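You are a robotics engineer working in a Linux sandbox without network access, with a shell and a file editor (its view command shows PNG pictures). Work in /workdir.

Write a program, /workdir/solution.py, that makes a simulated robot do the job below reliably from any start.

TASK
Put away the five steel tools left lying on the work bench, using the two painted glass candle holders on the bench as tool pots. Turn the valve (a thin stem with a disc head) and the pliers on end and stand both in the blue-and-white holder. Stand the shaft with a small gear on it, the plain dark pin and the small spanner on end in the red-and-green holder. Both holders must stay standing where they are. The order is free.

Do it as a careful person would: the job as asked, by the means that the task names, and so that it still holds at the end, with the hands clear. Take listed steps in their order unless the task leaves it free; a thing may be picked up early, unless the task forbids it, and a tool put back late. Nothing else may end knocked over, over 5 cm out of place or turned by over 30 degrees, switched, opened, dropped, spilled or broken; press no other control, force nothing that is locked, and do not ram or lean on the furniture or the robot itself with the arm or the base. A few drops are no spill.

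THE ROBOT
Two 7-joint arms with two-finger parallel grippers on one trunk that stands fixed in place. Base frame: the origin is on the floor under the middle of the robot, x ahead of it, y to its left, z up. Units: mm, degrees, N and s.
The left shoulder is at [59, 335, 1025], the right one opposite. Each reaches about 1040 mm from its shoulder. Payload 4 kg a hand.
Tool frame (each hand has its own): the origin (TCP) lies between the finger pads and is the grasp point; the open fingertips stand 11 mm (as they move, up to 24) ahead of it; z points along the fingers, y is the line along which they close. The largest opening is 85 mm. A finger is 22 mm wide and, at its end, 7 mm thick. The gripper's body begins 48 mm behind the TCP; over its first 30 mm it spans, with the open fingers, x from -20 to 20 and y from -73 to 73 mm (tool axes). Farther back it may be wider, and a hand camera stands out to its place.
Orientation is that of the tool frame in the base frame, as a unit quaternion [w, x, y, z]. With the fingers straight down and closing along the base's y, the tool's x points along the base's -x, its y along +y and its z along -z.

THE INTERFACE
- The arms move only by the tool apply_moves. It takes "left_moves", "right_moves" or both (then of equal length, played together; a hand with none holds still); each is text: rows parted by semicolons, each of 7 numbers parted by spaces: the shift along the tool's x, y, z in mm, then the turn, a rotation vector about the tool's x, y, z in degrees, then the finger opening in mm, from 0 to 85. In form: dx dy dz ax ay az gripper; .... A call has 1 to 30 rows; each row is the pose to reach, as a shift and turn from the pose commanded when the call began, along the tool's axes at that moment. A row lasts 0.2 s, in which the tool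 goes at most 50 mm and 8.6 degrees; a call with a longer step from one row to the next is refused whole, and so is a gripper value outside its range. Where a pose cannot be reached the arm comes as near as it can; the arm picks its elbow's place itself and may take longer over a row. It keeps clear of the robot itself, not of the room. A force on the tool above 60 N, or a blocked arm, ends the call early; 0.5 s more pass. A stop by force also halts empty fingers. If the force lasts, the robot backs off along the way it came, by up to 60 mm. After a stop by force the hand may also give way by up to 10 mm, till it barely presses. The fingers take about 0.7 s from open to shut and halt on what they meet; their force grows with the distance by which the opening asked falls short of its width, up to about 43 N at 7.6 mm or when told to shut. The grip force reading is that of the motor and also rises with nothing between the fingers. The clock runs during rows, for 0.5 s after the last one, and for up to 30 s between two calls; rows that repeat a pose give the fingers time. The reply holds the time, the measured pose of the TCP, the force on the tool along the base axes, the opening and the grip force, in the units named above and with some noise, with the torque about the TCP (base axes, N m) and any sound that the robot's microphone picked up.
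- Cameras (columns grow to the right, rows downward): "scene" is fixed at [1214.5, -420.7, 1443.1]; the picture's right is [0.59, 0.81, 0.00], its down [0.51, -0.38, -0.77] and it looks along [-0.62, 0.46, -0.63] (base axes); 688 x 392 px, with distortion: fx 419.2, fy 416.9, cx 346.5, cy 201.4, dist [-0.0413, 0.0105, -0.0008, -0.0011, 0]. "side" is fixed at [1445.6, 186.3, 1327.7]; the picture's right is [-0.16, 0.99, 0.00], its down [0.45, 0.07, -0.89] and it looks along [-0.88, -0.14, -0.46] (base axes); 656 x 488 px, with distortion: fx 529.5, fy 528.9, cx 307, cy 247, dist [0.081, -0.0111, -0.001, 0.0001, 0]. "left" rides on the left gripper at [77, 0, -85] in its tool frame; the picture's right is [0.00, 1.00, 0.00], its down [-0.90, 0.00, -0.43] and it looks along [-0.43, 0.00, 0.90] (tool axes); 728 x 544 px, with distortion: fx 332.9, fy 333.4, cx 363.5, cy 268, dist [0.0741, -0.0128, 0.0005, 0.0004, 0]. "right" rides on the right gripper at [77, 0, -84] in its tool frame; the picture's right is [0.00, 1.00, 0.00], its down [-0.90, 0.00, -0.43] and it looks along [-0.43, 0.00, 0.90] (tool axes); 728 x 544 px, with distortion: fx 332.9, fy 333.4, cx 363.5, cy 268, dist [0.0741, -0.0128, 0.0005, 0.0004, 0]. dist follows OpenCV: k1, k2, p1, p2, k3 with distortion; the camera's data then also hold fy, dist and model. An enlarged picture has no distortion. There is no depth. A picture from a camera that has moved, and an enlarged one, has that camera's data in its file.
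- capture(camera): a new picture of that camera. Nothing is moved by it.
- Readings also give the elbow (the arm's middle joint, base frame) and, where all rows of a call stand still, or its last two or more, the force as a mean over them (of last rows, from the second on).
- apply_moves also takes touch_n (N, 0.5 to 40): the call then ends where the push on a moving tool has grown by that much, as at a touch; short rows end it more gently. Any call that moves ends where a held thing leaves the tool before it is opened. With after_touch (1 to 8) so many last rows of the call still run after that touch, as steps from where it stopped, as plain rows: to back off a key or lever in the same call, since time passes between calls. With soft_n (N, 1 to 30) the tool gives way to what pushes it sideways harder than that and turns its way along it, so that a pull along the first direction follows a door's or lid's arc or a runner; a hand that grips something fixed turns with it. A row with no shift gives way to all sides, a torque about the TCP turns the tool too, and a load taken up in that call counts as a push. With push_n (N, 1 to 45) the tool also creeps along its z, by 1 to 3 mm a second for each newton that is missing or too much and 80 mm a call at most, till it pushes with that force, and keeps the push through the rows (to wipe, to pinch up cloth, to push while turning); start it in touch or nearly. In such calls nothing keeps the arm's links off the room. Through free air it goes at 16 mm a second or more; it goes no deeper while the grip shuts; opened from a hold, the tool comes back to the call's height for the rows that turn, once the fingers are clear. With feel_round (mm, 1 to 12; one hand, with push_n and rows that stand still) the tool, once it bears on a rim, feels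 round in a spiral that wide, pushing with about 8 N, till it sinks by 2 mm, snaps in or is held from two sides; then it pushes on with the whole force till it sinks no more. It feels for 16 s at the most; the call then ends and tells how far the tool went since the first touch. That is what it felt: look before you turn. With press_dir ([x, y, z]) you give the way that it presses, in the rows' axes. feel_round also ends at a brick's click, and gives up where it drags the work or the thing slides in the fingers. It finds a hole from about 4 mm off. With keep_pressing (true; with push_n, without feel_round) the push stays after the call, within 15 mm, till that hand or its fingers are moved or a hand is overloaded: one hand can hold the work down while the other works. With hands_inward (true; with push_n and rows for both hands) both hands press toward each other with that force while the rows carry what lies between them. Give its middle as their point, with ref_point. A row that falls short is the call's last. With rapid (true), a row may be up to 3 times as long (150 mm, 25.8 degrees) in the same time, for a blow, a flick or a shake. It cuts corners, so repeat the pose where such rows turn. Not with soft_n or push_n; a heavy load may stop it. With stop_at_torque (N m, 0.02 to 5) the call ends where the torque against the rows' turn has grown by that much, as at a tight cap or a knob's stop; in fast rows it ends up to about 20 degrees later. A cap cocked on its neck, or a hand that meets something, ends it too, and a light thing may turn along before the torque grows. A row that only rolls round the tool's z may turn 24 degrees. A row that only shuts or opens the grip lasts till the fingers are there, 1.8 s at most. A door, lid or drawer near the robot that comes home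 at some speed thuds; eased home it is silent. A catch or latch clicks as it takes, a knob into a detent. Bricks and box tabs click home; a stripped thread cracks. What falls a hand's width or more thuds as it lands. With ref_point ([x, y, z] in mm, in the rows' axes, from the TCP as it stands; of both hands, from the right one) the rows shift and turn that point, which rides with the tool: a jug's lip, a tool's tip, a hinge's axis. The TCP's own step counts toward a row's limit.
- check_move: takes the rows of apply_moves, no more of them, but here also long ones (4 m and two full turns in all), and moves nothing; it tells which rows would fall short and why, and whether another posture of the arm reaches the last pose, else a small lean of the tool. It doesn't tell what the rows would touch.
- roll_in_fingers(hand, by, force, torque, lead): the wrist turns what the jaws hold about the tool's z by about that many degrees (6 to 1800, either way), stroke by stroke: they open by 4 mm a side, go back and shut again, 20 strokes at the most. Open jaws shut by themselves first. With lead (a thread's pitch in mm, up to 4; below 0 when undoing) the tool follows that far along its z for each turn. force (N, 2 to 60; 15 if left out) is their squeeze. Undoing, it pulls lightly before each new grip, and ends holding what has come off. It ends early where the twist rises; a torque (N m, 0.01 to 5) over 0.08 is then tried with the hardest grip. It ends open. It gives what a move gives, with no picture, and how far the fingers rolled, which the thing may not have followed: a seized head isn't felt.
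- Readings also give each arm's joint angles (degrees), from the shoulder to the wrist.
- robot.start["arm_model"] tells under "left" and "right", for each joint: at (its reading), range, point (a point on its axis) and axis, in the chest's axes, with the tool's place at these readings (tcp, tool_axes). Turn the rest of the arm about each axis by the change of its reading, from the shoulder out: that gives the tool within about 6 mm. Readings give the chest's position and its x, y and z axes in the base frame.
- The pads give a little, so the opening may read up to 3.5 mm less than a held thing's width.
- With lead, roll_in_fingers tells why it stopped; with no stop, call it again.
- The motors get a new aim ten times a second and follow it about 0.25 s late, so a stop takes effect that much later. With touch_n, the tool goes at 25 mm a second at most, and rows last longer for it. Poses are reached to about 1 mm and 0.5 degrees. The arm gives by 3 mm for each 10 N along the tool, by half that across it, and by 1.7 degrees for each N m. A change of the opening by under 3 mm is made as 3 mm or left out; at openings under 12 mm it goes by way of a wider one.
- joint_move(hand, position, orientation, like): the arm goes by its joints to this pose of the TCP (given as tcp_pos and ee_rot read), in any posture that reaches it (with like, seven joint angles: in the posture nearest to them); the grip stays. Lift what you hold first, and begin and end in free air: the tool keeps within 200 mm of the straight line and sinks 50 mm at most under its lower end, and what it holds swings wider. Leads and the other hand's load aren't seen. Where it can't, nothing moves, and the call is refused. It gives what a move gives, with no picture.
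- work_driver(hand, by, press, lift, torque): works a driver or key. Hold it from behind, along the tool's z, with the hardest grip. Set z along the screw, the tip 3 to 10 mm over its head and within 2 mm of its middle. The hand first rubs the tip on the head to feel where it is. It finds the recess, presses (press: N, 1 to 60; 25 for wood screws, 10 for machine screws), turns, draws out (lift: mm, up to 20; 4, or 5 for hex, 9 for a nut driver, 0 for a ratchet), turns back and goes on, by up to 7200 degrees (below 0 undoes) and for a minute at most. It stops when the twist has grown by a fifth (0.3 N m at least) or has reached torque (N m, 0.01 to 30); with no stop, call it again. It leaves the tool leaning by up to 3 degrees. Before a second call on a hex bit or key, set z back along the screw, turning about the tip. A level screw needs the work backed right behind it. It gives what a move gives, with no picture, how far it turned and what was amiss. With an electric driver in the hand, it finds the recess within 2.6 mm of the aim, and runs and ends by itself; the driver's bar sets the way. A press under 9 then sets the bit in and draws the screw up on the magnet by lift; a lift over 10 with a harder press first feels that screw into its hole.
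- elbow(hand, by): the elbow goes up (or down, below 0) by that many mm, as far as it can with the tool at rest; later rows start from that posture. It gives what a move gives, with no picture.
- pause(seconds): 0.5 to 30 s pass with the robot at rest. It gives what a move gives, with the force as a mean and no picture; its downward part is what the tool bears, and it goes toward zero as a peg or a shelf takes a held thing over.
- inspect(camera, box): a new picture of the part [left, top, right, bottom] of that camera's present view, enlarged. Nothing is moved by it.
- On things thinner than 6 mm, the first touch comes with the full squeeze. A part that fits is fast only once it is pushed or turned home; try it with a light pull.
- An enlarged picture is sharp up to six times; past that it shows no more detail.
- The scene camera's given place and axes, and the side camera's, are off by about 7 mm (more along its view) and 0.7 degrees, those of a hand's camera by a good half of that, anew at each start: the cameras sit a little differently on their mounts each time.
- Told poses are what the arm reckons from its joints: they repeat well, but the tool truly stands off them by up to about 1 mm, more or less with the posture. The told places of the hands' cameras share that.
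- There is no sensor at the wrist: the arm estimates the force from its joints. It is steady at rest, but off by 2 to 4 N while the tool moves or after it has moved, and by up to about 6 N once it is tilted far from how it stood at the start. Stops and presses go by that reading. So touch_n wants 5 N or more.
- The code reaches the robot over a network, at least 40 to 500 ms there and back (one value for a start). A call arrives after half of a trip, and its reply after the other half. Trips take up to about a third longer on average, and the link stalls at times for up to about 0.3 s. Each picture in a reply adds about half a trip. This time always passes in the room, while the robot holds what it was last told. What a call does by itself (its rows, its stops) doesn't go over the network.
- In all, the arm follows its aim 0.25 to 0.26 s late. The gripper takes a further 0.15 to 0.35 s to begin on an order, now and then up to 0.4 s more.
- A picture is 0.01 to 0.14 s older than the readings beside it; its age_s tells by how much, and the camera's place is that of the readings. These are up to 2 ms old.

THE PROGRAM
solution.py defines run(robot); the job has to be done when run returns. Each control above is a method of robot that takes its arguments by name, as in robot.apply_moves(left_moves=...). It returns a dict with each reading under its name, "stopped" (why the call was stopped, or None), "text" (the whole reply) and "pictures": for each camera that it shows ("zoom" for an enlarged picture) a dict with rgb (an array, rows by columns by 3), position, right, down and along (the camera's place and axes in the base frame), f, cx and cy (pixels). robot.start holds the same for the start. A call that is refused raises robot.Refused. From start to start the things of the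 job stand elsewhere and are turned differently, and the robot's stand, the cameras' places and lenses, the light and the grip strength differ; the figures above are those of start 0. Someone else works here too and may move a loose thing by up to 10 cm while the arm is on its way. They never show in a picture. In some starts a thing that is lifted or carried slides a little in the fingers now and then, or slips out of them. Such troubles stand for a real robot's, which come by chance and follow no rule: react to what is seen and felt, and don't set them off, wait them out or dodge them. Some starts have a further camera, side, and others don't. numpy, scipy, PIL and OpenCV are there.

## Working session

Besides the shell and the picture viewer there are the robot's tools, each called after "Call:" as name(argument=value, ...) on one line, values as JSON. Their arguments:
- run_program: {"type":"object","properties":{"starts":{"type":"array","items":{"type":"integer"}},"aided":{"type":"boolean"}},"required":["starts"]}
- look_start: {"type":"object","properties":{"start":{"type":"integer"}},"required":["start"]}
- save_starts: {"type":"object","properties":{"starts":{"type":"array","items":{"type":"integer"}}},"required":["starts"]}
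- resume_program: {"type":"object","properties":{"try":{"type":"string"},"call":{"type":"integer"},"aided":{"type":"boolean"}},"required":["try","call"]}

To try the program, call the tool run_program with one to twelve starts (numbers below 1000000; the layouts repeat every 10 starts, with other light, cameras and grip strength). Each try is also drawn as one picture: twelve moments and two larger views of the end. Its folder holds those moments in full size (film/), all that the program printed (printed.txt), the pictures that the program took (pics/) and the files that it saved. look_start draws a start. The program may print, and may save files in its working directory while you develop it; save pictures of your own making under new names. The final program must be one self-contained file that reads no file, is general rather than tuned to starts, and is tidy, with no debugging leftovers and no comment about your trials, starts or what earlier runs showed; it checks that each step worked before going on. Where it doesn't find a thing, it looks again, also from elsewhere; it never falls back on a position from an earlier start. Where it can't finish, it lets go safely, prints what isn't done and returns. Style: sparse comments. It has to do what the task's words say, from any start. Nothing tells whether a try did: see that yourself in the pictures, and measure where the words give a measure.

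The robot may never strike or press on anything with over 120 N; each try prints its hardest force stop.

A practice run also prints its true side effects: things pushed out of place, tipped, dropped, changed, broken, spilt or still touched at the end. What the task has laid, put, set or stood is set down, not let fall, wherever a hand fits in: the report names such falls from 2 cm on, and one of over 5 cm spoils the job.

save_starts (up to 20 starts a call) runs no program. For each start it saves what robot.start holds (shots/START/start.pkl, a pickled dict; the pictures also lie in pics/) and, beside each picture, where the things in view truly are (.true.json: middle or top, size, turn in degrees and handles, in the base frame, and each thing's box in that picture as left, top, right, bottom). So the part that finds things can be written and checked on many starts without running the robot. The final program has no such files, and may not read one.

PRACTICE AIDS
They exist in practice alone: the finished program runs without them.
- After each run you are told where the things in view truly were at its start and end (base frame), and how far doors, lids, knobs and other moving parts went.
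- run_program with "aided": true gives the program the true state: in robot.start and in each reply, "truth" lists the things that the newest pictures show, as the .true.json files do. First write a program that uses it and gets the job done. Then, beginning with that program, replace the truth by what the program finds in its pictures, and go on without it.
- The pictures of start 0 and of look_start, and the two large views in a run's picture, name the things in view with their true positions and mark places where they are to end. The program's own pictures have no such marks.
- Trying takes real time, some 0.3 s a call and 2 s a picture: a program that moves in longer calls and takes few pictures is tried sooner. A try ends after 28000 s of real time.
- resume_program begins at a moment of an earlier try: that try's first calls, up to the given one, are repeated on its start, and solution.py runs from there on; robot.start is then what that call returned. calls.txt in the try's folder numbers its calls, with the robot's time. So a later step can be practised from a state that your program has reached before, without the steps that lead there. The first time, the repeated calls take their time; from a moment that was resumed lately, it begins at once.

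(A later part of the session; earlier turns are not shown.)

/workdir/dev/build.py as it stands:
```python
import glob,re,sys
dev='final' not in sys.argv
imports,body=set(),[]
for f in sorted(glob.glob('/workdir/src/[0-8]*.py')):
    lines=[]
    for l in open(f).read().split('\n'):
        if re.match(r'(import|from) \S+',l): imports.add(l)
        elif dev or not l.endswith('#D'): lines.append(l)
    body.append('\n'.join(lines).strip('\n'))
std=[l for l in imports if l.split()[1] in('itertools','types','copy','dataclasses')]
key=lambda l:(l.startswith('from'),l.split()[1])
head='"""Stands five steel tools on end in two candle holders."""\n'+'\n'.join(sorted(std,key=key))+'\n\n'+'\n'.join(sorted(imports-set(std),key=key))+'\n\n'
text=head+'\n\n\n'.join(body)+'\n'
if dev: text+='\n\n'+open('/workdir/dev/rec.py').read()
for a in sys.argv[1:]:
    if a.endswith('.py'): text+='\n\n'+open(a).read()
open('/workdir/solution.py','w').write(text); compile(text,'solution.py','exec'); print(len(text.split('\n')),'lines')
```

```bash
cd /workdir; python3 dev/sm.py 045; python3 dev/dn.py 045 spanner pin shaft; grep -h "| route" runs/045_start326/log.txt | cut -c1-160
```

```text
045_start306 
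  18 spanner r q.85(3>1) q.93(1>2) f3.1 S.95 7 
  57 pin right [69 the pin is not where it was ] 
  71 pin right q.98(3>1) q.99(1>1) f2.4 S.91 7/7 
  107 shaft lef q.95(3>1) q.97(1>1) f1.1 S.93 7/7/7 
  151 valve lef q.97(0>2) q.97(1>1) f1.2 S.99 180 
  192 pliers le q.96(4>3) q.83(3>3) f0.4 S.85 180/5 | 235 416| END real 1052 cpu 35
045_start310 
  18 spanner r q.95(2>2) q.92(1>1) f2.1 S.95 42 
  57 pin right [71 the fingers missed the pin ] 
  76 pin right [80 the pin is gone from its place ] 
  83 pin right q.0(2>4) q.99(4>3) f1.3 S.91 42/9 
  119 shaft lef q.99(1>1) q.98(1>1) f-1.4 S.94 42/9/8 
  164 valve lef q.98(2>1) q.98(2>2) f-1.4 S.92 180 
  206 pliers le q.87(3>3) q.93(2>3) f-0.4 S.85 180/4 | 248 469| END real 1218 cpu 47
045_start319 
  18 spanner r q.95(1>2) q.78(3>3) f2.7 S.95 4 
  57 pin right q.99(1>1) q.0(1>1) f0.8 S.98 4/8 
  95 shaft lef q.92(1>1) q.97(1>1) f0.1 S.93 4/8/9 
  141 valve lef q.95(2>1) q.95(1>1) f0.2 S.0 180 
  185 pliers le q.89(4>4) q.92(4>4) f-0.8 S.86 180/3 | 227 408| END real 1051 cpu 35
045_start320 
  18 spanner r q.95(3>2) q.91(1>4) f-3.8 S.96 5 
  57 pin right q.98(2>1) q.97(1>1) f-0.7 S.68 5/10 
  97 shaft lef q.98(3>1) q.98(0>0) f-0.6 S.95 5/11/9 
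  141 valve lef q.97(9>1) q.97(1>1) f-0.7 S.99 180 
  183 pliers le SLIP[705.3 332.1 958.2] [198 the pair of pliers slipped ] 
  202 pliers le q.93(4>4) q.95(4>4) f-0.4 S.91 180/5 | 245 450| END real 1103 cpu 40
045_start321 
  18 spanner r [30 the spanner is not where it was ] 
  32 spanner r q.89(1>1) q.74(2>2) f2.6 S.97 6 
  68 pin right q.98(1>1) q.96(0>1) f0.5 S.99 7/10 
  109 shaft lef q.0(2>1) q.97(2>2) f-0.3 S.96 7/10/8 
  151 valve lef q.99(1>0) q.98(0>1) f-0.5 S.0 180 
  192 pliers le q.87(3>3) q.89(4>4) f-0.2 S.87 180/3 | 235 488| END real 1151 cpu 37
045_start326 
  18 spanner r q.9(4>3) q.94(1>1) f-1.3 S.99 7 
  58 pin right q.95(2>1) q.0(0>1) f0.8 S.68 7/10 
  98 shaft lef q.94(1>1) q.96(1>1) f-0.9 S.93 7/10/9 
  142 valve lef SLIP[770  141.8 871.7] [157 the valve slipped ] 
  162 valve lef q.97(0>1) q.97(1>1) f-1.9 S.95 180 
  202 pliers le SLIP[656.7 369.7 872.7] [214 the pair of pliers slipped ] 
  219 pliers le q.94(4>4) q.87(2>3) f-2.0 S.85 180/3 | 260 569| END real 1439 cpu 43
045_start328 
  18 spanner r q.92(1>2) q.89(2>2) f2.9 S.95 9 
  57 pin right q.94(2>1) q.96(2>2) f1.7 S.82 9/10 
  97 shaft rig NP q.0(0>1) q.96(1>1) f1.7 S.97 9/10/8 
  146 valve lef q.95(1>1) q.96(1>1) f-0.6 S.0 180 
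  188 pliers le q.87(4>4) q.86(4>4) f-1.4 S.84 180/3 | 230 446| END real 1061 cpu 37
306 spanner 1, -33, 23.6, lean ('4.5', '65.0') f 3.1 [ 0.  -1.1  3.2] h err[-0.3 -0.8] | r 26.8 z 49 tilt 5 -> ['7']
306 pin 1, -37, 9, 35 lean ('7.5', '-25.0') f 2.4 [-1.4 -2.7  0. ] h err[ 1.5 -1.6] | r 25.5 z 47 tilt 7 -> ['7']
306 shaft 1, -40, 9, 35 lean ('6.0', '-175.0') f 1.1 [ 1.4 -2.2  3.4] h err[ 1.7 -0.2] | r 19.1 z 56 tilt 6 -> ['7']
310 spanner 1, -33, 23.6, lean ('4.5', '65.0') f 2.1 [ 1.5 -0.9  0.8] h err[-1.6 -1.7] | r 23.7 z 49 tilt 7 -> ['42']
310 pin 1, -37, 9, 25 lean ('7.5', '-35.0') f 1.3 [0.6 1.9 1.6] h err[-2.5  1.8] | r 25.0 z 47 tilt 6 -> ['9']
310 shaft 1, -40, 9, 35 lean ('6.0', '165.0') f -1.4 [0.5 2.1 1.3] h err[-0.7 -2.9] | r 18.2 z 56 tilt 7 -> ['8']
319 spanner 1, -33, 23.6, lean ('4.5', '-35.0') f 2.7 [0.7 0.9 1.3] h err[0.2 0.5] | r 28.0 z 49 tilt 4 -> ['4']
319 pin 1, -37, 9, 45 lean ('7.5', '55.0') f 0.8 [2.9 1.1 1.4] h err[-0.8 -0.7] | r 24.2 z 47 tilt 8 -> ['8']
319 shaft 1, -40, 9, 35 lean ('6.0', '-175.0') f 0.1 [ 0.1 -0.9  1.7] h err[ 0.6 -0.2] | r 18.1 z 56 tilt 7 -> ['9']
320 spanner 1, -33, 23.6, lean ('4.5', '65.0') f -3.8 [2.5 4.9 7.6] h err[-1.6  0.9] | r 26.6 z 49 tilt 4 -> ['5']
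320 pin 1, -37, 9, 35 lean ('7.5', '-25.0') f -0.7 [2.3 2.5 2.9] h err[-1.1  1. ] | r 22.8 z 47 tilt 8 -> ['10']
320 shaft 1, -40, 9, 35 lean ('6.0', '-175.0') f -0.6 [ 0.  -0.9  2.8] h err[0.4 0.7] | r 19.1 z 56 tilt 7 -> ['9']
321 spanner 1, -33, 23.6, lean ('4.5', '-35.0') f 2.6 [ 1.3 -0.4  2.8] h err[-1.6  1. ] | r 26.6 z 49 tilt 4 -> ['6']
321 pin 1, -37, 9, 35 lean ('7.5', '55.0') f 0.5 [ 1.5 -1.8  0.8] h err[-1.9  0.5] | r 23.9 z 47 tilt 7 -> ['10']
321 shaft 1, -40, 9, 35 lean ('6.0', '-175.0') f -0.3 [-0.3 -3.1  2.8] h err[-0.1 -0.2] | r 18.1 z 56 tilt 7 -> ['8']
326 spanner 1, -33, 23.6, lean ('4.5', '65.0') f -1.3 [ 2.3 -0.1 -0.2] h err[-1.2  0.9] | r 25.1 z 49 tilt 5 -> ['7']
326 pin 1, -37, 9, 35 lean ('7.5', '-25.0') f 0.8 [ 1.7 -0.4 -2. ] h err[-0.3  0.8] | r 24.2 z 47 tilt 8 -> ['10']
326 shaft 1, -40, 9, 35 lean ('6.0', '-175.0') f -0.9 [0.6 0.2 2.2] h err[-0.9 -0.1] | r 18.1 z 56 tilt 7 -> ['9']
328 spanner 1, -33, 23.6, lean ('4.5', '65.0') f 2.9 [-1.4 -1.7  1.3] h err[ 0.3 -1.9] | r 25.6 z 49 tilt 6 -> ['9']
328 pin 1, -37, 9, 35 lean ('7.5', '-25.0') f 1.7 [-1.2 -2.9  2.8] h err[ 0.1 -0. ] | r 23.7 z 47 tilt 8 -> ['10']
328 shaft 1, -40, 9, 35 lean ('6.0', '-175.0') f 1.7 [-1.7 -3.   3.2] h err[-0.6 -0.8] | r 19.2 z 56 tilt 5 -> ['8']
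34 99| route (70, 0, 70) 0 h 142.0 [110. 202. 211. 226. 239. 214.]
74 181| route (0, 0, 35) 0 h 128.0 [180. 190. 192. 196. 197. 201. 203. 209.]
113 261| route (70, 0, 160) 0 h 264.0 [110. 178. 191. 205. 211. 216. 215. 196.]
174 390| route (0, 90, 70) 0 h 133.0 [238. 193. 174. 150. 129. 140.]
231 504| route (0, 0, 70) 0 h 163.0 [157. 158. 144. 134. 121. 133.]
```

```bash
cd /workdir; ls runs | sed 's/_start.*//' | uniq -c | tr '\n' ' '; echo; for r in 026 027 028 029 030 031 033 034 035 036 037 038 039 040 041 042 043; do python3 dev/dn.py $r spanner 2>/dev/null | sed "s/^/$r /" | cut -c1-170; done | head -70; grep -n "gap\|rest_lean" src/*.py | head -20
```

```text
      1 002       1 003       1 004      12 005       2 006       4 007       4 008       1 009       6 010       8 011       1 012       1 013      10 014      12 015       1 016      10 017      10 018       4 019       8 020       8 021       8 022       1 023       1 024       1 025       1 026       1 027      10 028       1 029       1 030      10 031      11 032       3 033       1 034       1 035       1 036       1 037       1 038       1 039       1 040       1 041       1 042       1 043      10 044       7 045 
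028 170 spanner 1, -33, 23.6, lean ('4.5', '65.0') f 0.0 [-0.5 -0.2  2.1] h err[-0.3  0.3] | r 25.9 z 49 tilt 5 -> ['6']
028 171 spanner 1, -33, 23.6, lean ('4.5', '-35.0') f 1.1 [ 0.2 -0.3  3.2] h err[-0.6  1.4] | r 27.5 z 49 tilt 5 -> ['5']
028 172 spanner 1, -33, 23.6, lean ('4.5', '-35.0') f 1.0 [0.5 0.4 2.7] h err[-0.3  0.4] | r 26.6 z 49 tilt 5 -> ['6']
028 173 spanner 1, -33, 23.6, lean ('4.5', '-35.0') f -1.6 [-0.4  0.5 -0.1] h err[-1.3 -0.1] | r 27.8 z 49 tilt 7 -> ['7']
028 174 spanner 1, -33, 23.6, lean ('4.5', '65.0') f -1.1 [-0.4  2.  -0.4] h err[-0.7  1.6] | r 26.4 z 49 tilt 4 -> ['6']
028 175 spanner 1, -33, 23.6, lean ('4.5', '65.0') f 0.7 [-2.3  1.4 -0.6] h err[-0.4 -0.5] | r 26.8 z 49 tilt 5 -> ['6']
028 176 spanner 1, -33, 23.6, lean ('4.5', '65.0') f -1.2 [-1.   0.5  2.4] h err[-0.4  1. ] | r 27.9 z 49 tilt 5 -> ['4']
028 177 spanner 1, -33, 23.6, lean ('4.5', '-35.0') f -0.1 [ 2.  -1.2  1.8] h err[ 2.8 -0.7] | r 25.6 z 49 tilt 4 -> ['6']
028 178 spanner 1, -33, 23.6, lean ('4.5', '65.0') f 1.7 [-0.7  1.5 -0.8] h err[-0.1 -0.9] | r 25.9 z 49 tilt 5 -> ['6']
028 179 spanner 1, -33, 23.6, lean ('4.5', '-35.0') f 2.5 [-1.4 -0.5  3.2] h err[-0.3  1. ] | r 28.6 z 49 tilt 4 -> ['4']
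030 173 spanner 1, -33, 23.6, lean ('4.5', '-35.0') f -1.6 [-0.4  0.5 -0.1] h err[-1.3 -0.1] | r 27.8 z 49 tilt 7 -> ['7']
033 306 spanner 1, -33, 23.6, lean ('4.5', '65.0') f 2.3 [ 0.1 -1.1  1.9] h err[-1.2 -0.3] | r 27.3 z 49 tilt 5 -> ['4']
033 310 spanner 1, -33, 23.6, lean ('4.5', '65.0') f 0.1 [ 3.4 -1.9  1. ] h err[-1.5 -1.3] | r 26.8 z 49 tilt 5 -> ['5']
033 319 spanner 1, -33, 23.6, lean ('4.5', '-35.0') f 1.6 [0.1 0.4 1.8] h err[0.  0.4] | r 27.2 z 49 tilt 6 -> ['42']
src/10_geo.py:78:    rest_lean: float = 0
src/10_geo.py:79:    gap: float = 0.7
src/10_geo.py:85:        self.half, self.stands = self.points[:, 0].max(), self.rest_lean == 0
src/10_geo.py:108:             spare_grips=[(-4, 10), (18, 9.5), (-33, 23.6), (37, 9.3)], slots=(-35, 65), flat=True, rest_lean=4.5, gap=3.2),
src/10_geo.py:110:             spare_grips=[(x, 9) for x in (0, -20, 20, -37, 37)], slots=(-35, 65), rest_lean=7.5, gap=2),
src/10_geo.py:112:             spare_grips=[(x, 9) for x in (-30, 30, -47, 47)], slots=(185,), rest_lean=6, gap=2.5),
src/10_geo.py:116:             spare_grips=[(-43, 19.4), (50, 35)], slots=(-10,), leans=(25, 35, 15, 45, 7, 0, -7), flat=True, rest_lean=2.5)]
src/30_view.py:164:            gaps = [(va.on_plane(ra, self.x[12]) - vb.on_plane(rb, self.x[12])).ravel() for va, ra, vb, rb in self.pairs]
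src/30_view.py:165:            return np.concatenate(gaps + [x[:12] / self.SPREAD * scale * 0.5])
src/40_find.py:36:    def contrast(self, poses, gap, kind):
src/40_find.py:39:        step = self.normals * max(gap * self.pixel, 1.3)
src/40_find.py:41:        if gap * self.pixel > 3:
src/40_find.py:42:            image = cv2.GaussianBlur(image, (0, 0), gap * self.pixel / 3)
src/40_find.py:56:    for gap, width in ((2.2, 0.6), (1.6, 0.45), (1.1, 0.3), (0.8, 0.18), (0.6, 0.1), (0.6, 0)):
src/40_find.py:61:            sums = np.sum([[c.sum(1) for c in o.contrast(poses, gap, kind)] for o in outlines], 0)
src/50_plan.py:114:        up = turn([0, 1, 0], tool.rest_lean + more) @ UP
src/50_plan.py:119:        gaps = holder.distance(carry(T, tool.points) + holder.centre + shifts[:, None]).min(1)
src/50_plan.py:121:        yield shifted(T, -7 * heading(0) if tool.stands else shifts[np.argmax(gaps < tool.gap) - 1]), askew / (20 if tool.flat else 35) + more / 1.5
src/50_plan.py:229:def arm_gap(centres, radii, other, postures):
src/50_plan.py:249:        return np.minimum(things, arm_gap(centres, radii, other, other.joints[None]))
```

```bash
cd /workdir; cat src/10_geo.py
```

```text
from dataclasses import dataclass
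import numpy as np
from scipy.spatial.transform import Rotation as Rot

UP = np.array([0., 0, 1])


def unit(v):
    return v / (np.linalg.norm(v, axis=-1, keepdims=True) + 1e-12)


def heading(degrees):
    a = np.radians(degrees)
    return np.array([np.cos(a), np.sin(a), 0])


def turn(axis, degrees):
    return Rot.from_rotvec(np.multiply.outer(degrees, axis), degrees=True).as_matrix()


def pose(rot, pos):
    T = np.eye(4)
    T[:3, :3], T[:3, 3] = rot, pos
    return T


def shifted(T, by):
    return pose(T[:3, :3], T[:3, 3] + by)


def carry(T, points):
    return points @ np.swapaxes(T[..., :3, :3], -1, -2) + T[..., None, :3, 3]


def rise_of(T):
    """The direction along a standing tool from its foot to its top."""
    return T[:3, 0] * np.sign(T[2, 0])


def loft(sections, half_thickness=None, sides=12):
    """Convex pieces along x between sections (x, y, half width); round unless a thickness is given."""
    a = np.arange(sides) * 2 * np.pi / sides
    if half_thickness:
        rings = [np.array([[x, y + i * r, k * half_thickness] for i, k in ((1, 1), (-1, 1), (-1, -1), (1, -1))]) for x, y, r in sections]
    else:
        rings = [np.column_stack([np.full(sides, x), y + r * np.cos(a), r * np.sin(a)]) for x, y, r in sections]
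    return [np.array(pair, float) for pair in zip(rings, rings[1:]) if pair[0][0, 0] != pair[1][0, 0]]


def mirrored(pieces):
    return pieces + [p * [1, -1, 1] for p in pieces]


def skin(pieces, step=5):
    out = []
    for a, b in pieces:
        n = int(np.linalg.norm(b - a, axis=1).max() / step) + 2
        out += [a + t * (b - a) for t in np.linspace(0, 1, n)]
    points = np.vstack(out)
    return points[np.unique(np.round(points / 3.5), axis=0, return_index=True)[1]]


@dataclass(eq=False)
class Tool:
    """A tool's long axis is its x. A grip is (end that goes down, x of the pinch, width there)."""
    name: str
    holder: str
    pieces: list
    height: float
    least: float
    grips: list
    spare_grips: list
    slots: tuple
    leans: tuple = (35, 45, 25, 15, 7, 0, -7)
    slope: float = 0
    balance: float = 0
    flat: bool = False
    rest_lean: float = 0
    gap: float = 0.7

    def __post_init__(self):
        self.pose, self.last_seen, self.stored = None, None, False
        self.tried, self.not_at = [], []
        self.points = skin(self.pieces)
        self.half, self.stands = self.points[:, 0].max(), self.rest_lean == 0

    def doubt(self, place):
        """How much better than usual a sighting has to be to count."""
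        far = 0 if self.last_seen is None else np.interp(np.linalg.norm((place - self.last_seen)[:2]), (130, 350), (0, 0.15))
        return far + 0.08 * sum(np.linalg.norm(place - p) < 30 for p in self.not_at)

    def lying(self, x, y, yaw, bench):
        return pose(turn(UP, yaw) @ turn([0, 1, 0], self.slope), [x, y, bench + self.height])


def make_tools():
    spanner = (loft([(-34, 0, 11.8), (-27, 0, 11.2), (-16, 0, 5), (49, 0, 4.5)], 2)
               + mirrored(loft([(-49, 6.7, 1), (-43, 8.2, 2.5), (-34, 8.7, 3.1)], 2)))
    pin = loft([(-46.5, 0, 4.5), (46.5, 0, 4.5)])
    shaft = loft([(-56.5, 0, 4.5), (-44, 0, 4.5), (-44, 0, 3.8), (-14, 0, 3.8), (-14, 0, 6), (-10, 0, 6), (-10, 0, 11.5),
                  (8.5, 0, 11.5), (8.5, 0, 6), (16, 0, 6), (16, 0, 4), (56.5, 0, 4)])
    valve = loft([(-54, 0, 17.5), (-51, 0, 17.5), (-47.5, 0, 10), (-42.5, 0, 3.8), (-35, 0, 2.9), (54, 0, 2.8)], sides=16)
    pliers = (loft([(-54, 0, 9.7), (-35, 0, 9.7), (-26, 0, 7.5)], 4)
              + mirrored(loft([(-78, 2.2, 2.3), (-64, 4.5, 4.5), (-54, 4.8, 4.9)], 4))
              + mirrored(loft([(-26, 5, 3.2), (-10, 7, 3.2), (10, 10.8, 3.2), (30, 13.6, 3), (50, 14.6, 3), (78, 14.3, 2.8)])))
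    return [
        Tool('spanner', 'red', spanner, height=2, least=0.53, grips=[(1, -33, 23.6), (-1, 37, 9.3)],
             spare_grips=[(-4, 10), (18, 9.5), (-33, 23.6), (37, 9.3)], slots=(-35, 65), flat=True, rest_lean=4.5, gap=3.2),
        Tool('pin', 'red', pin, height=4.6, least=0.58, grips=[(1, -37, 9), (-1, 37, 9)],
             spare_grips=[(x, 9) for x in (0, -20, 20, -37, 37)], slots=(-35, 65), rest_lean=7.5, gap=2),
        Tool('gear shaft', 'red', shaft, height=11.5, least=0.37, grips=[(1, -40, 9), (-1, 40, 9)],
             spare_grips=[(x, 9) for x in (-30, 30, -47, 47)], slots=(185,), rest_lean=6, gap=2.5),
        Tool('valve', 'blue', valve, height=10.2, least=0.45, grips=[(-1, 32, 6)],
             spare_grips=[(x, 6) for x in (-22, 10, 40)], slots=(-10,), slope=8, balance=-28),
        Tool('pair of pliers', 'blue', pliers, height=4, least=0.4, grips=[(1, -43, 19.4)],
             spare_grips=[(-43, 19.4), (50, 35)], slots=(-10,), leans=(25, 35, 15, 45, 7, 0, -7), flat=True, rest_lean=2.5)]


class Holder:
    HEIGHT, FLOOR = 75, 6

    def __init__(self, name, scale):
        self.name, self.centre, self.seen = name, None, False
        self.levels = np.array([0., 4, 14, 28, 48, 75])
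        self.radii = np.array([31., 33.5, 37, 39, 38.2, 35]) * scale
        self.mouth = self.radii[-1] - 3
        rings = loft([(z, 0, r) for z, r in zip(self.levels, self.radii)], sides=32)
        self.pieces = [np.vstack(rings)[..., [1, 2, 0]]]

    def distance(self, points):
        d = points - self.centre
        r, z = np.hypot(d[..., 0], d[..., 1]), d[..., 2]
        wall = np.maximum(self.mouth - r, r - np.interp(z, self.levels, self.radii))
        return np.where(z > self.HEIGHT, np.hypot(np.maximum(wall, 0), z - self.HEIGHT), wall)


def tip_ahead(opening):
    return 24 - 57 * (1 - np.sqrt(1 - (opening / 114 - 0.093) ** 2))


def fingertips(opening):
    return np.array([[x, y, tip_ahead(opening)] for x in (-11, 11) for y in (-opening / 2 - 7, opening / 2 + 7)])


def hand_balls(opening):
    """The hand as balls (x, y, z, radius) in the tool frame."""
    y, tip = opening / 2, tip_ahead(opening)
    side = [(x, y + k, tip - 1, 1) for x in (-10, -3, 3, 10) for k in (1, 6)]
    side += [(k * (11 - r), y + r, tip - back, r) for k in (-1, 0, 1) for back, r in ((4, 3.5), (9, 3.5), (14, 3.8), (20, 4.2), (26, 5), (33, 6))]
    for t in np.linspace(0, 1, 4):
        side += [(x, (1 - t) * (y + 12) + t * (50 + y / 4), (1 - t) * (tip - 46) - t * 68, 11) for x in (-8, 8)]
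    side += [(x, k, -62, 14) for x in (-6, 6) for k in (10, 30)] + [(0, 45, -85, 22), (0, 18, -90, 26)]
    side = np.array(side, float)
    body = [(0, 0, -112, 40), (0, 0, -145, 46), (0, 0, -185, 48), (0, 0, -230, 48), (0, 0, -275, 50), (0, 0, -310, 52),
            (82, 0, -94, 21), (58, 0, -112, 14), (-42, 0, -120, 22)]
    return np.vstack([side, side * [1, -1, 1, 1], body])
```

```bash
cd /workdir; sed -i 's/rest_lean=4.5, gap=3.2/rest_lean=4.5, gap=2.7/' src/10_geo.py; python3 dev/build.py final; cp solution.py dev/final_e.py; grep -n "#D\|log(\|stash(\|draw(\|keep(\|open(" solution.py; python3 -m pyflakes solution.py 2>&1 | head; grep -n "#" solution.py; sed -n '/^def route/,/^def lookouts/p' solution.py
```

```text
1469 lines
455:        shade = np.log(cv2.GaussianBlur(self.rgb.astype(np.float32), (0, 0), 0.6) + 6) - np.log(wood + 6).astype(np.float32)
473:        now, then = (np.log(cv2.GaussianBlur(v.rgb.astype(np.float32), (0, 0), 0.8) + 20) for v in (self, earlier))
479:    grey, seen = view.sample(np.log(view.rgb.mean(-1, dtype=np.float32) + 12), points)
python3.13: No module named pyflakes
698:            # A stem that sticks out over the bench's edge dips further.
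854:        if yaw and width > 20:  # The pads would not square a round head.
1070:# Camera place, azimuth, tilt and roll for the left hand; mirrored for the right.
1271:        self.aim(tool, g)  # In the hand's shadow the tool may not show; the width of the grip tells then.
def route(arm, other, goal, scene, extra=0):
    """Postures that lead to the goal with the hand near a straight line, as low as is clear; or None."""
    chain, start = arm.chain, arm.joints
    held = None if arm.tool is None else carry(arm.held, arm.tool.points[::6])
    wrong = [h for h in scene.holders if arm.tool is not None and h.name != arm.tool.holder]

    def room(q):
        centres, radii = chain.balls(q, arm.width, held)
        things = np.minimum(scene.room(centres, radii, 85), centres[..., 2] - radii - scene.bench).min(1)
        return np.minimum(things, arm_gap(centres, radii, other, other.joints[None]))

    def exposure(T):
        """How far the held tool strays toward the bench's edge or over a holder that is not its own."""
        points = carry(T, held)
        inland = scene.map.at(scene.map.top, points.mean(1))
        return (max(0, min(inland[0], inland[-1], 110) - 20 - inland.min())
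                + sum(max(0, 45 - np.linalg.norm(points[..., :2] - h.centre[:2], axis=-1).min()) for h in wrong))

    ends = chain.forward(np.array([start, goal]))[0][:, :3, 3]
    at_ends, best, least = room(np.array([start, goal])), None, np.inf
    for detour in DETOURS:
        n = max(int(np.abs(goal - start).max() / 0.8) + 1, int(np.linalg.norm(ends[1] - ends[0]) / 260) + 1, 3 if any(detour) else 1) + extra
        t = np.arange(n + 1)[:, None] / n
        way = start + t * (goal - start)
        if n > 1:
            T = chain.forward(way)[0]
            T[:, :3, 3] = ends[0] + t * (ends[1] - ends[0]) + detour * np.minimum(1, 3.5 * np.minimum(t, 1 - t))
            q, ok = chain.solve(np.array([chain.drawn_in(x) for x in T]), way)
            ok[[0, -1]] = False
            ok &= np.abs(q - way).max(1) < 0.9
            way[ok] = q[ok]
        dense = np.vstack([np.linspace(a, b, 12) for a, b in zip(way, way[1:])])
        T = chain.forward(dense)[0]
        tcp = T[:, :3, 3]
        wanted = np.min([np.full(len(dense), 24.)] + [r - 3 + 0.15 * np.linalg.norm(tcp - e, axis=1) for r, e in zip(at_ends, ends)], 0)
        if tcp[:, 0].max() < max(ends[:, 0].max(), 780) + 50 and (room(dense) > wanted).all():
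            risk = 0 if held is None else exposure(T)
            if risk == 0:
                return way[1:]
            if risk + 0.1 * detour[2] < least:
                best, least = way[1:], risk + 0.1 * detour[2]
    return best


def lookouts(arm, target, across):
```

Call:
run_program(starts=[330,331,332,333,334,335,336,337,338,339])

```text
start 330: the program ran to its end; ended at 414 s after 225 calls; force stops 0; side effects: none; picture: runs/046_start330/film.png
truly, at the start (base frame, mm): engine valve middle [822.0, 153.0, 810.0], turned 32.0 degrees; candle holder top [706.0, 33.0, 806.0], turned 123.0 degrees; pinion shaft middle [714.0, 300.0, 812.0], turned -90.0 degrees; candle holder top [834.0, -175.0, 806.0], turned -142.0 degrees; steel drift pin middle [783.0, -300.0, 805.0], turned -90.0 degrees; old spanner middle [721.0, -200.0, 802.0], turned -90.0 degrees; pair of pliers middle [752.0, 423.0, 804.0], turned -90.0 degrees; painted candle holder middle [706.0, 33.0, 837.0], turned -175.0 degrees; painted candle holder middle [834.0, -175.0, 837.0], turned -73.0 degrees; pliers handle middle [738.0, 415.0, 805.0], turned to -0.0 degrees (shut 0.0, open 28.0)
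truly, at the end (base frame, mm): engine valve middle [698.0, 33.0, 860.0], turned -172.0 degrees; candle holder top [706.0, 33.0, 806.0], turned 123.0 degrees; pinion shaft middle [813.0, -175.0, 862.0], turned 79.0 degrees; candle holder top [834.0, -175.0, 806.0], turned -142.0 degrees; steel drift pin middle [857.0, -185.0, 853.0], turned 85.0 degrees; old spanner middle [845.0, -150.0, 855.0], turned 153.0 degrees; pair of pliers middle [732.0, 26.0, 884.0], turned 85.0 degrees
truly, parts that move: pliers handle turns from 0 (shut) to 28 (open) degrees: -0 at the start, -0 to 0.1 on the way, 0.1 at the end; brown fob key ring turns from -120 (shut) to 120 (open) degrees: -0.1 at the start, -0.1 to -0.1 on the way, -0.1 at the end; brown fob rivet slides from 0 (shut) to 3 (open) mm: 0 at the start, 0 to 0 on the way, 0 at the end; tag drawer slides from 0 (shut) to 320 (open) mm: 0 at the start, 0 to 0 on the way, 0 at the end; burnisher switch turns from 0 (shut) to 60 (open) degrees: 0 at the start, 0 to 0 on the way, 0 at the end; burnishing wheel turns from 0 (shut) to 360 (open) degrees: -0 at the start, -0 to -0 on the way, -0 at the end; press lever turns from 0 (shut) to 63 (open) degrees: -0 at the start, -0 to -0 on the way, -0 at the end; strap drawer slides from 0 (shut) to 320 (open) mm: 0 at the start, 0 to 0 on the way, 0 at the end

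start 331: the program ran to its end; ended at 467 s after 244 calls; force stops 0; side effects: none; picture: runs/046_start331/film.png
truly, at the start (base frame, mm): engine valve middle [822.0, 103.0, 810.0], turned 32.0 degrees; candle holder top [773.0, -92.0, 806.0], turned -179.0 degrees; pinion shaft middle [714.0, 250.0, 812.0], turned -90.0 degrees; candle holder top [846.0, -234.0, 806.0], turned -128.0 degrees; steel drift pin middle [783.0, -350.0, 805.0], turned -90.0 degrees; old spanner middle [721.0, -250.0, 802.0], turned -90.0 degrees; pair of pliers middle [752.0, 373.0, 804.0], turned -90.0 degrees; pliers handle middle [738.0, 365.0, 805.0], turned to -0.0 degrees (shut 0.0, open 28.0); painted candle holder middle [773.0, -92.0, 837.0], turned -117.0 degrees; painted candle holder middle [846.0, -234.0, 837.0], turned -58.0 degrees
truly, at the end (base frame, mm): engine valve middle [768.0, -92.0, 860.0], turned -170.0 degrees; candle holder top [773.0, -92.0, 806.0], turned -179.0 degrees; pinion shaft middle [826.0, -237.0, 862.0], turned 64.0 degrees; candle holder top [846.0, -236.0, 806.0], turned -126.0 degrees; steel drift pin middle [861.0, -215.0, 853.0], turned 142.0 degrees; old spanner middle [869.0, -253.0, 855.0], turned 52.0 degrees; pair of pliers middle [798.0, -104.0, 884.0], turned 75.0 degrees
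truly, parts that move: pliers handle turns from 0 (shut) to 28 (open) degrees: -0 at the start, -0 to 0.2 on the way, 0.2 at the end; tag drawer slides from 0 (shut) to 320 (open) mm: 0 at the start, 0 to 0 on the way, 0 at the end; press lever turns from 0 (shut) to 63 (open) degrees: -0 at the start, -0 to -0 on the way, -0 at the end; burnisher switch turns from 0 (shut) to 60 (open) degrees: 0 at the start, 0 to 0 on the way, 0 at the end; burnishing wheel turns from 0 (shut) to 360 (open) degrees: -0 at the start, -0 to -0 on the way, -0 at the end; brown fob key ring turns from -120 (shut) to 120 (open) degrees: -0.1 at the start, -0.1 to -0.1 on the way, -0.1 at the end; strap drawer slides from 0 (shut) to 320 (open) mm: 0 at the start, 0 to 0 on the way, 0 at the end; teal fob key ring turns from -120 (shut) to 120 (open) degrees: -0.1 at the start, -0.1 to -0.1 on the way, -0.1 at the end
Setback: the fingers missed the pin.

start 332: the program ran to its end; ended at 494 s after 233 calls; force stops 0; side effects: none; picture: runs/046_start332/film.png
truly, at the start (base frame, mm): engine valve middle [722.0, 104.0, 810.0], turned 32.0 degrees; candle holder top [633.0, -45.0, 806.0], turned -123.0 degrees; pinion shaft middle [614.0, 250.0, 812.0], turned -90.0 degrees; steel drift pin middle [683.0, -350.0, 805.0], turned -90.0 degrees; old spanner middle [621.0, -250.0, 802.0], turned -90.0 degrees; pair of pliers middle [652.0, 373.0, 804.0], turned -90.0 degrees; painted candle holder middle [633.0, -45.0, 837.0], turned -60.0 degrees; painted candle holder middle [733.0, -266.0, 837.0], turned -55.0 degrees; corded bracelet middle [850.0, -190.0, 808.0], turned -90.0 degrees; leather strap middle [815.0, -400.0, 802.0], turned -92.0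 degrees
truly, at the end (base frame, mm): engine valve middle [625.0, -46.0, 860.0], turned -171.0 degrees; candle holder top [634.0, -47.0, 806.0], turned -121.0 degrees; pinion shaft middle [713.0, -269.0, 862.0], turned 94.0 degrees; candle holder top [733.0, -266.0, 806.0], turned -125.0 degrees; steel drift pin middle [747.0, -246.0, 852.0], turned 136.0 degrees; old spanner middle [755.0, -283.0, 855.0], turned 53.0 degrees; pair of pliers middle [657.0, -59.0, 884.0], turned 75.0 degrees; painted candle holder middle [733.0, -266.0, 837.0], turned -55.0 degrees; pliers handle middle [659.0, -50.0, 898.0], turned to 0.0 degrees (shut 0.0, open 28.0)
truly, parts that move: pliers handle turns from 0 (shut) to 28 (open) degrees: -0 at the start, -0 to 0.1 on the way, 0 at the end; press lever turns from 0 (shut) to 63 (open) degrees: -0 at the start, -0 to -0 on the way, -0 at the end; burnishing wheel turns from 0 (shut) to 360 (open) degrees: -0 at the start, -0 to -0 on the way, -0 at the end; burnisher switch turns from 0 (shut) to 60 (open) degrees: 0 at the start, 0 to 0 on the way, 0 at the end; press ram slides from 0 (shut) to 30 (open) mm: 0 at the start, 0 to 0 on the way, 0 at the end; brown fob key ring turns from -120 (shut) to 120 (open) degrees: -0.1 at the start, -0.1 to -0.1 on the way, -0.1 at the end; brown fob rivet slides from 0 (shut) to 3 (open) mm: 0 at the start, 0 to 0 on the way, 0 at the end; teal fob key ring turns from -120 (shut) to 120 (open) degrees: -0.1 at the start, -0.1 to -0.1 on the way, -0.1 at the end

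start 333: the program ran to its end; ended at 484 s after 232 calls; force stops 0; side effects: none; picture: runs/046_start333/film.png
truly, at the start (base frame, mm): engine valve middle [772.0, 154.0, 810.0], turned 32.0 degrees; candle holder top [642.0, 28.0, 806.0], turned -87.0 degrees; pinion shaft middle [664.0, 300.0, 812.0], turned -90.0 degrees; candle holder top [794.0, -161.0, 806.0], turned 53.0 degrees; steel drift pin middle [733.0, -300.0, 805.0], turned -90.0 degrees; old spanner middle [671.0, -200.0, 802.0], turned -90.0 degrees; pair of pliers middle [702.0, 423.0, 804.0], turned -90.0 degrees; painted candle holder middle [642.0, 28.0, 837.0], turned -25.0 degrees; pliers handle middle [688.0, 415.0, 805.0], turned to -0.0 degrees (shut 0.0, open 28.0); painted candle holder middle [794.0, -161.0, 837.0], turned 122.0 degrees; care card middle [885.0, 178.0, 801.0], turned -90.0 degrees
truly, at the end (base frame, mm): engine valve middle [634.0, 28.0, 860.0], turned -172.0 degrees; candle holder top [643.0, 28.0, 806.0], turned -88.0 degrees; pinion shaft middle [774.0, -163.0, 862.0], turned 95.0 degrees; candle holder top [794.0, -161.0, 806.0], turned 53.0 degrees; steel drift pin middle [805.0, -140.0, 852.0], turned 138.0 degrees; old spanner middle [817.0, -179.0, 855.0], turned 50.0 degrees; pair of pliers middle [666.0, 16.0, 884.0], turned 75.0 degrees
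truly, parts that move: pliers handle turns from 0 (shut) to 28 (open) degrees: -0 at the start, -0 to 0.1 on the way, 0.1 at the end; brown fob key ring turns from -120 (shut) to 120 (open) degrees: -0.1 at the start, -0.1 to -0.1 on the way, -0.1 at the end; brown fob rivet slides from 0 (shut) to 3 (open) mm: 0 at the start, 0 to 0 on the way, 0 at the end; burnisher switch turns from 0 (shut) to 60 (open) degrees: 0 at the start, 0 to 0 on the way, 0 at the end; press lever turns from 0 (shut) to 63 (open) degrees: -0 at the start, -0 to -0 on the way, -0 at the end; burnishing wheel turns from 0 (shut) to 360 (open) degrees: -0 at the start, -0 to -0 on the way, -0 at the end; strap drawer slides from 0 (shut) to 320 (open) mm: 0 at the start, 0 to 0 on the way, 0 at the end; teal fob key ring turns from -120 (shut) to 120 (open) degrees: -0.1 at the start, -0.1 to -0.1 on the way, -0.1 at the end

start 334: the program ran to its end; ended at 436 s after 229 calls; force stops 0; side effects: none; picture: runs/046_start334/film.png
truly, at the start (base frame, mm): engine valve middle [772.0, 104.0, 810.0], turned 32.0 degrees; candle holder top [634.0, -25.0, 806.0], turned 169.0 degrees; pinion shaft middle [664.0, 250.0, 812.0], turned -90.0 degrees; candle holder top [797.0, -91.0, 806.0], turned -87.0 degrees; steel drift pin middle [733.0, -350.0, 805.0], turned -90.0 degrees; old spanner middle [671.0, -250.0, 802.0], turned -90.0 degrees; pair of pliers middle [702.0, 374.0, 804.0], turned -90.0 degrees; painted candle holder middle [634.0, -25.0, 837.0], turned -129.0 degrees; pliers handle middle [688.0, 365.0, 805.0], turned to -0.0 degrees (shut 0.0, open 28.0); painted candle holder middle [797.0, -91.0, 837.0], turned -17.0 degrees
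truly, at the end (base frame, mm): engine valve middle [626.0, -24.0, 860.0], turned -173.0 degrees; candle holder top [634.0, -25.0, 806.0], turned 169.0 degrees; pinion shaft middle [777.0, -92.0, 862.0], turned 95.0 degrees; candle holder top [797.0, -91.0, 806.0], turned -87.0 degrees; steel drift pin middle [820.0, -101.0, 853.0], turned 72.0 degrees; old spanner middle [809.0, -66.0, 855.0], turned 156.0 degrees; pair of pliers middle [659.0, -34.0, 884.0], turned 75.0 degrees
truly, parts that move: pliers handle turns from 0 (shut) to 28 (open) degrees: -0 at the start, -0 to 0.1 on the way, 0.1 at the end; tag drawer slides from 0 (shut) to 320 (open) mm: 0 at the start, 0 to 0 on the way, 0 at the end; brown fob key ring turns from -120 (shut) to 120 (open) degrees: -0.1 at the start, -0.1 to -0.1 on the way, -0.1 at the end; press lever turns from 0 (shut) to 63 (open) degrees: -0 at the start, -0 to -0 on the way, -0 at the end; burnishing wheel turns from 0 (shut) to 360 (open) degrees: -0 at the start, -0 to -0 on the way, -0 at the end; burnisher switch turns from 0 (shut) to 60 (open) degrees: 0 at the start, 0 to 0 on the way, 0 at the end; teal fob key ring turns from -120 (shut) to 120 (open) degrees: -0.1 at the start, -0.1 to -0.1 on the way, -0.1 at the end; strap drawer slides from 0 (shut) to 320 (open) mm: 0 at the start, 0 to 0 on the way, 0 at the end

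start 335: the program ran to its end; ended at 534 s after 260 calls; force stops 0; side effects: none; picture: runs/046_start335/film.png
truly, at the start (base frame, mm): engine valve middle [772.0, 54.0, 810.0], turned 32.0 degrees; candle holder top [622.0, -62.0, 806.0], turned -175.0 degrees; pinion shaft middle [664.0, 200.0, 812.0], turned -90.0 degrees; candle holder top [764.0, -126.0, 806.0], turned 98.0 degrees; steel drift pin middle [733.0, -400.0, 805.0], turned -90.0 degrees; old spanner middle [671.0, -300.0, 802.0], turned -90.0 degrees; pair of pliers middle [702.0, 323.0, 804.0], turned -90.0 degrees; painted candle holder middle [622.0, -62.0, 837.0], turned -113.0 degrees; painted candle holder middle [764.0, -126.0, 837.0], turned 167.0 degrees; pliers handle middle [688.0, 315.0, 805.0], turned to -0.0 degrees (shut 0.0, open 28.0)
truly, at the end (base frame, mm): engine valve middle [615.0, -62.0, 860.0], turned -173.0 degrees; candle holder top [622.0, -62.0, 806.0], turned -175.0 degrees; pinion shaft middle [744.0, -130.0, 862.0], turned 85.0 degrees; candle holder top [764.0, -126.0, 806.0], turned 98.0 degrees; steel drift pin middle [769.0, -128.0, 844.0], turned 102.0 degrees; old spanner middle [762.0, -112.0, 850.0], turned 131.0 degrees; pair of pliers middle [646.0, -75.0, 884.0], turned 75.0 degrees; pliers handle middle [648.0, -67.0, 898.0], turned to 0.1 degrees (shut 0.0, open 28.0)
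truly, parts that move: pliers handle turns from 0 (shut) to 28 (open) degrees: -0 at the start, -0 to 0.1 on the way, 0.1 at the end; tag drawer slides from 0 (shut) to 320 (open) mm: 0 at the start, 0 to 0 on the way, 0 at the end; press lever turns from 0 (shut) to 63 (open) degrees: -0 at the start, -0 to -0 on the way, -0 at the end; burnishing wheel turns from 0 (shut) to 360 (open) degrees: -0 at the start, -0 to -0 on the way, -0 at the end; brown fob key ring turns from -120 (shut) to 120 (open) degrees: -0.1 at the start, -0.1 to -0.1 on the way, -0.1 at the end; brown fob rivet slides from 0 (shut) to 3 (open) mm: 0 at the start, 0 to 0 on the way, 0 at the end; teal fob key ring turns from -120 (shut) to 120 (open) degrees: -0.1 at the start, -0.1 to -0.1 on the way, -0.1 at the end; teal fob rivet slides from 0 (shut) to 3 (open) mm: 0 at the start, 0 to 0 on the way, 0 at the end
Setback: the pin slipped.
Setback: the pair of pliers slipped.

start 336: the program ran to its end; ended at 455 s after 227 calls; force stops 0; side effects: none; picture: runs/046_start336/film.png
truly, at the start (base frame, mm): engine valve middle [772.0, 104.0, 810.0], turned 32.0 degrees; candle holder top [676.0, 6.0, 806.0], turned -136.0 degrees; pinion shaft middle [664.0, 250.0, 812.0], turned -90.0 degrees; candle holder top [770.0, -137.0, 806.0], turned 39.0 degrees; steel drift pin middle [733.0, -350.0, 805.0], turned -90.0 degrees; old spanner middle [671.0, -250.0, 802.0], turned -90.0 degrees; pair of pliers middle [702.0, 373.0, 804.0], turned -90.0 degrees; painted candle holder middle [676.0, 6.0, 837.0], turned -74.0 degrees
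truly, at the end (base frame, mm): engine valve middle [669.0, 6.0, 860.0], turned -172.0 degrees; candle holder top [676.0, 6.0, 806.0], turned -136.0 degrees; pinion shaft middle [749.0, -138.0, 862.0], turned 94.0 degrees; candle holder top [770.0, -137.0, 806.0], turned 39.0 degrees; steel drift pin middle [793.0, -146.0, 853.0], turned 78.0 degrees; old spanner middle [784.0, -113.0, 855.0], turned 149.0 degrees; pair of pliers middle [701.0, -4.0, 884.0], turned 75.0 degrees
truly, parts that move: pliers handle turns from 0 (shut) to 28 (open) degrees: -0 at the start, -0 to 0.2 on the way, 0.1 at the end; tag drawer slides from 0 (shut) to 320 (open) mm: 0 at the start, 0 to 0 on the way, 0 at the end; brown fob key ring turns from -120 (shut) to 120 (open) degrees: -0.1 at the start, -0.1 to -0.1 on the way, -0.1 at the end; press lever turns from 0 (shut) to 63 (open) degrees: -0 at the start, -0 to -0 on the way, -0 at the end; burnishing wheel turns from 0 (shut) to 360 (open) degrees: -0 at the start, -0 to -0 on the way, -0 at the end; burnisher switch turns from 0 (shut) to 60 (open) degrees: 0 at the start, 0 to 0 on the way, 0 at the end; brown fob rivet slides from 0 (shut) to 3 (open) mm: 0 at the start, 0 to 0 on the way, 0 at the end; teal fob key ring turns from -120 (shut) to 120 (open) degrees: -0.1 at the start, -0.1 to -0.1 on the way, -0.1 at the end

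start 337: the program ran to its end; ended at 469 s after 232 calls; force stops 0; side effects: none; picture: runs/046_start337/film.png
truly, at the start (base frame, mm): engine valve middle [722.0, 54.0, 810.0], turned 32.0 degrees; candle holder top [721.0, -152.0, 806.0], turned -88.0 degrees; pinion shaft middle [614.0, 200.0, 812.0], turned -90.0 degrees; candle holder top [750.0, -298.0, 806.0], turned 32.0 degrees; steel drift pin middle [683.0, -400.0, 805.0], turned -90.0 degrees; old spanner middle [621.0, -300.0, 802.0], turned -90.0 degrees; pair of pliers middle [652.0, 323.0, 804.0], turned -90.0 degrees; pliers handle middle [638.0, 315.0, 805.0], turned to -0.0 degrees (shut 0.0, open 28.0); painted candle holder middle [721.0, -152.0, 837.0], turned -26.0 degrees; painted candle holder middle [750.0, -298.0, 837.0], turned 102.0 degrees; care card middle [835.0, 78.0, 801.0], turned -90.0 degrees; brown fob key ring middle [850.0, -18.0, 803.0], turned to -0.1 degrees (shut -120.0, open 120.0); brown fob rivet middle [850.0, -45.0, 810.0], slid to 0.0 (shut 0.0, open 3.0); leather key fob middle [850.0, -60.0, 803.0], turned -90.0 degrees
truly, at the end (base frame, mm): engine valve middle [714.0, -151.0, 860.0], turned -175.0 degrees; candle holder top [722.0, -152.0, 806.0], turned -90.0 degrees; pinion shaft middle [731.0, -302.0, 862.0], turned 93.0 degrees; candle holder top [750.0, -298.0, 806.0], turned 32.0 degrees; steel drift pin middle [764.0, -277.0, 853.0], turned 134.0 degrees; old spanner middle [772.0, -314.0, 855.0], turned 56.0 degrees; pair of pliers middle [746.0, -164.0, 884.0], turned 74.0 degrees; painted candle holder middle [750.0, -298.0, 837.0], turned 102.0 degrees; pliers handle middle [748.0, -156.0, 898.0], turned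 to 0.1 degrees (shut 0.0, open 28.0); painted candle holder middle [722.0, -152.0, 837.0], turned -27.0 degrees
truly, parts that move: pliers handle turns from 0 (shut) to 28 (open) degrees: -0 at the start, -0 to 0.1 on the way, 0.1 at the end; brown fob key ring turns from -120 (shut) to 120 (open) degrees: -0.1 at the start, -0.1 to -0.1 on the way, -0.1 at the end; brown fob rivet slides from 0 (shut) to 3 (open) mm: 0 at the start, 0 to 0 on the way, 0 at the end; tag drawer slides from 0 (shut) to 320 (open) mm: 0 at the start, 0 to 0 on the way, 0 at the end; press lever turns from 0 (shut) to 63 (open) degrees: -0 at the start, -0 to -0 on the way, -0 at the end; burnishing wheel turns from 0 (shut) to 360 (open) degrees: -0 at the start, -0 to -0 on the way, -0 at the end; press ram slides from 0 (shut) to 30 (open) mm: 0 at the start, 0 to 0 on the way, 0 at the end; teal fob key ring turns from -120 (shut) to 120 (open) degrees: -0.1 at the start, -0.1 to -0.1 on the way, -0.1 at the end

start 338: the program ran to its end; ended at 581 s after 314 calls; force stops 0; side effects: none; picture: runs/046_start338/film.png
truly, at the start (base frame, mm): engine valve middle [772.0, 104.0, 810.0], turned 32.0 degrees; candle holder top [687.0, -41.0, 806.0], turned -112.0 degrees; pinion shaft middle [664.0, 250.0, 812.0], turned -90.0 degrees; candle holder top [793.0, -247.0, 806.0], turned 108.0 degrees; steel drift pin middle [733.0, -350.0, 805.0], turned -90.0 degrees; old spanner middle [671.0, -250.0, 802.0], turned -90.0 degrees; pair of pliers middle [702.0, 373.0, 804.0], turned -90.0 degrees; painted candle holder middle [687.0, -41.0, 837.0], turned -49.0 degrees; painted candle holder middle [793.0, -247.0, 837.0], turned 178.0 degrees
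truly, at the end (base frame, mm): engine valve middle [678.0, -39.0, 860.0], turned -153.0 degrees; candle holder top [687.0, -41.0, 806.0], turned -112.0 degrees; pinion shaft middle [773.0, -248.0, 862.0], turned 111.0 degrees; candle holder top [793.0, -247.0, 806.0], turned 108.0 degrees; steel drift pin middle [815.0, -257.0, 853.0], turned 84.0 degrees; old spanner middle [805.0, -223.0, 855.0], turned 155.0 degrees; pair of pliers middle [713.0, -41.0, 884.0], turned -95.0 degrees; painted candle holder middle [793.0, -247.0, 837.0], turned 178.0 degrees
truly, parts that move: pliers handle turns from 0 (shut) to 28 (open) degrees: -0 at the start, -0 to 0.5 on the way, 0.3 at the end; tag drawer slides from 0 (shut) to 320 (open) mm: 0 at the start, 0 to 0 on the way, 0 at the end; brown fob key ring turns from -120 (shut) to 120 (open) degrees: -0.1 at the start, -0.1 to -0.1 on the way, -0.1 at the end; press lever turns from 0 (shut) to 63 (open) degrees: -0 at the start, -0 to -0 on the way, -0 at the end; burnishing wheel turns from 0 (shut) to 360 (open) degrees: -0 at the start, -0 to -0 on the way, -0 at the end; burnisher switch turns from 0 (shut) to 60 (open) degrees: 0 at the start, 0 to 0 on the way, 0 at the end; teal fob key ring turns from -120 (shut) to 120 (open) degrees: -0.1 at the start, -0.1 to -0.1 on the way, -0.1 at the end; strap drawer slides from 0 (shut) to 320 (open) mm: 0 at the start, 0 to 0 on the way, 0 at the end
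Setback: the spanner slipped.
Setback: the gear shaft slipped.
Setback: the valve slipped.
Setback: the pair of pliers slipped.
Setback: the pair of pliers slipped.

start 339: the program ran to its end; ended at 687 s after 281 calls; force stops 0; side effects: none; picture: runs/046_start339/film.png
truly, at the start (base frame, mm): engine valve middle [772.0, 154.0, 810.0], turned 32.0 degrees; candle holder top [658.0, 59.0, 806.0], turned 27.0 degrees; pinion shaft middle [664.0, 300.0, 812.0], turned -90.0 degrees; candle holder top [781.0, -92.0, 806.0], turned 146.0 degrees; steel drift pin middle [733.0, -300.0, 805.0], turned -90.0 degrees; old spanner middle [671.0, -200.0, 802.0], turned -90.0 degrees; pair of pliers middle [702.0, 423.0, 804.0], turned -90.0 degrees; painted candle holder middle [658.0, 59.0, 837.0], turned 89.0 degrees; pliers handle middle [688.0, 415.0, 805.0], turned to -0.0 degrees (shut 0.0, open 28.0); painted candle holder middle [781.0, -92.0, 837.0], turned -144.0 degrees
truly, at the end (base frame, mm): engine valve middle [652.0, 59.0, 860.0], turned -176.0 degrees; candle holder top [660.0, 59.0, 806.0], turned 25.0 degrees; pinion shaft middle [760.0, -92.0, 862.0], turned -64.0 degrees; candle holder top [781.0, -92.0, 806.0], turned 146.0 degrees; steel drift pin middle [793.0, -70.0, 853.0], turned 129.0 degrees; old spanner middle [803.0, -107.0, 855.0], turned 54.0 degrees; pair of pliers middle [685.0, 51.0, 884.0], turned 85.0 degrees; pliers handle middle [686.0, 60.0, 898.0], turned to 0.0 degrees (shut 0.0, open 28.0)
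truly, parts that move: pliers handle turns from 0 (shut) to 28 (open) degrees: -0 at the start, -0 to -0 on the way, 0 at the end; brown fob key ring turns from -120 (shut) to 120 (open) degrees: -0.1 at the start, -0.1 to -0.1 on the way, -0.1 at the end; brown fob rivet slides from 0 (shut) to 3 (open) mm: 0 at the start, 0 to 0 on the way, 0 at the end; burnisher switch turns from 0 (shut) to 60 (open) degrees: 0 at the start, 0 to 0 on the way, 0 at the end; press lever turns from 0 (shut) to 63 (open) degrees: -0 at the start, -0 to -0 on the way, -0 at the end; strap drawer slides from 0 (shut) to 320 (open) mm: 0 at the start, 0 to 0 on the way, 0 at the end; teal fob rivet slides from 0 (shut) to 3 (open) mm: 0 at the start, 0 to 0 on the way, 0 at the end; teal fob key ring turns from -120 (shut) to 120 (open) degrees: -0.1 at the start, -0.1 to -0.1 on the way, -0.1 at the end
Setback: the gear shaft slipped.
Setback: the gear shaft slipped.
```

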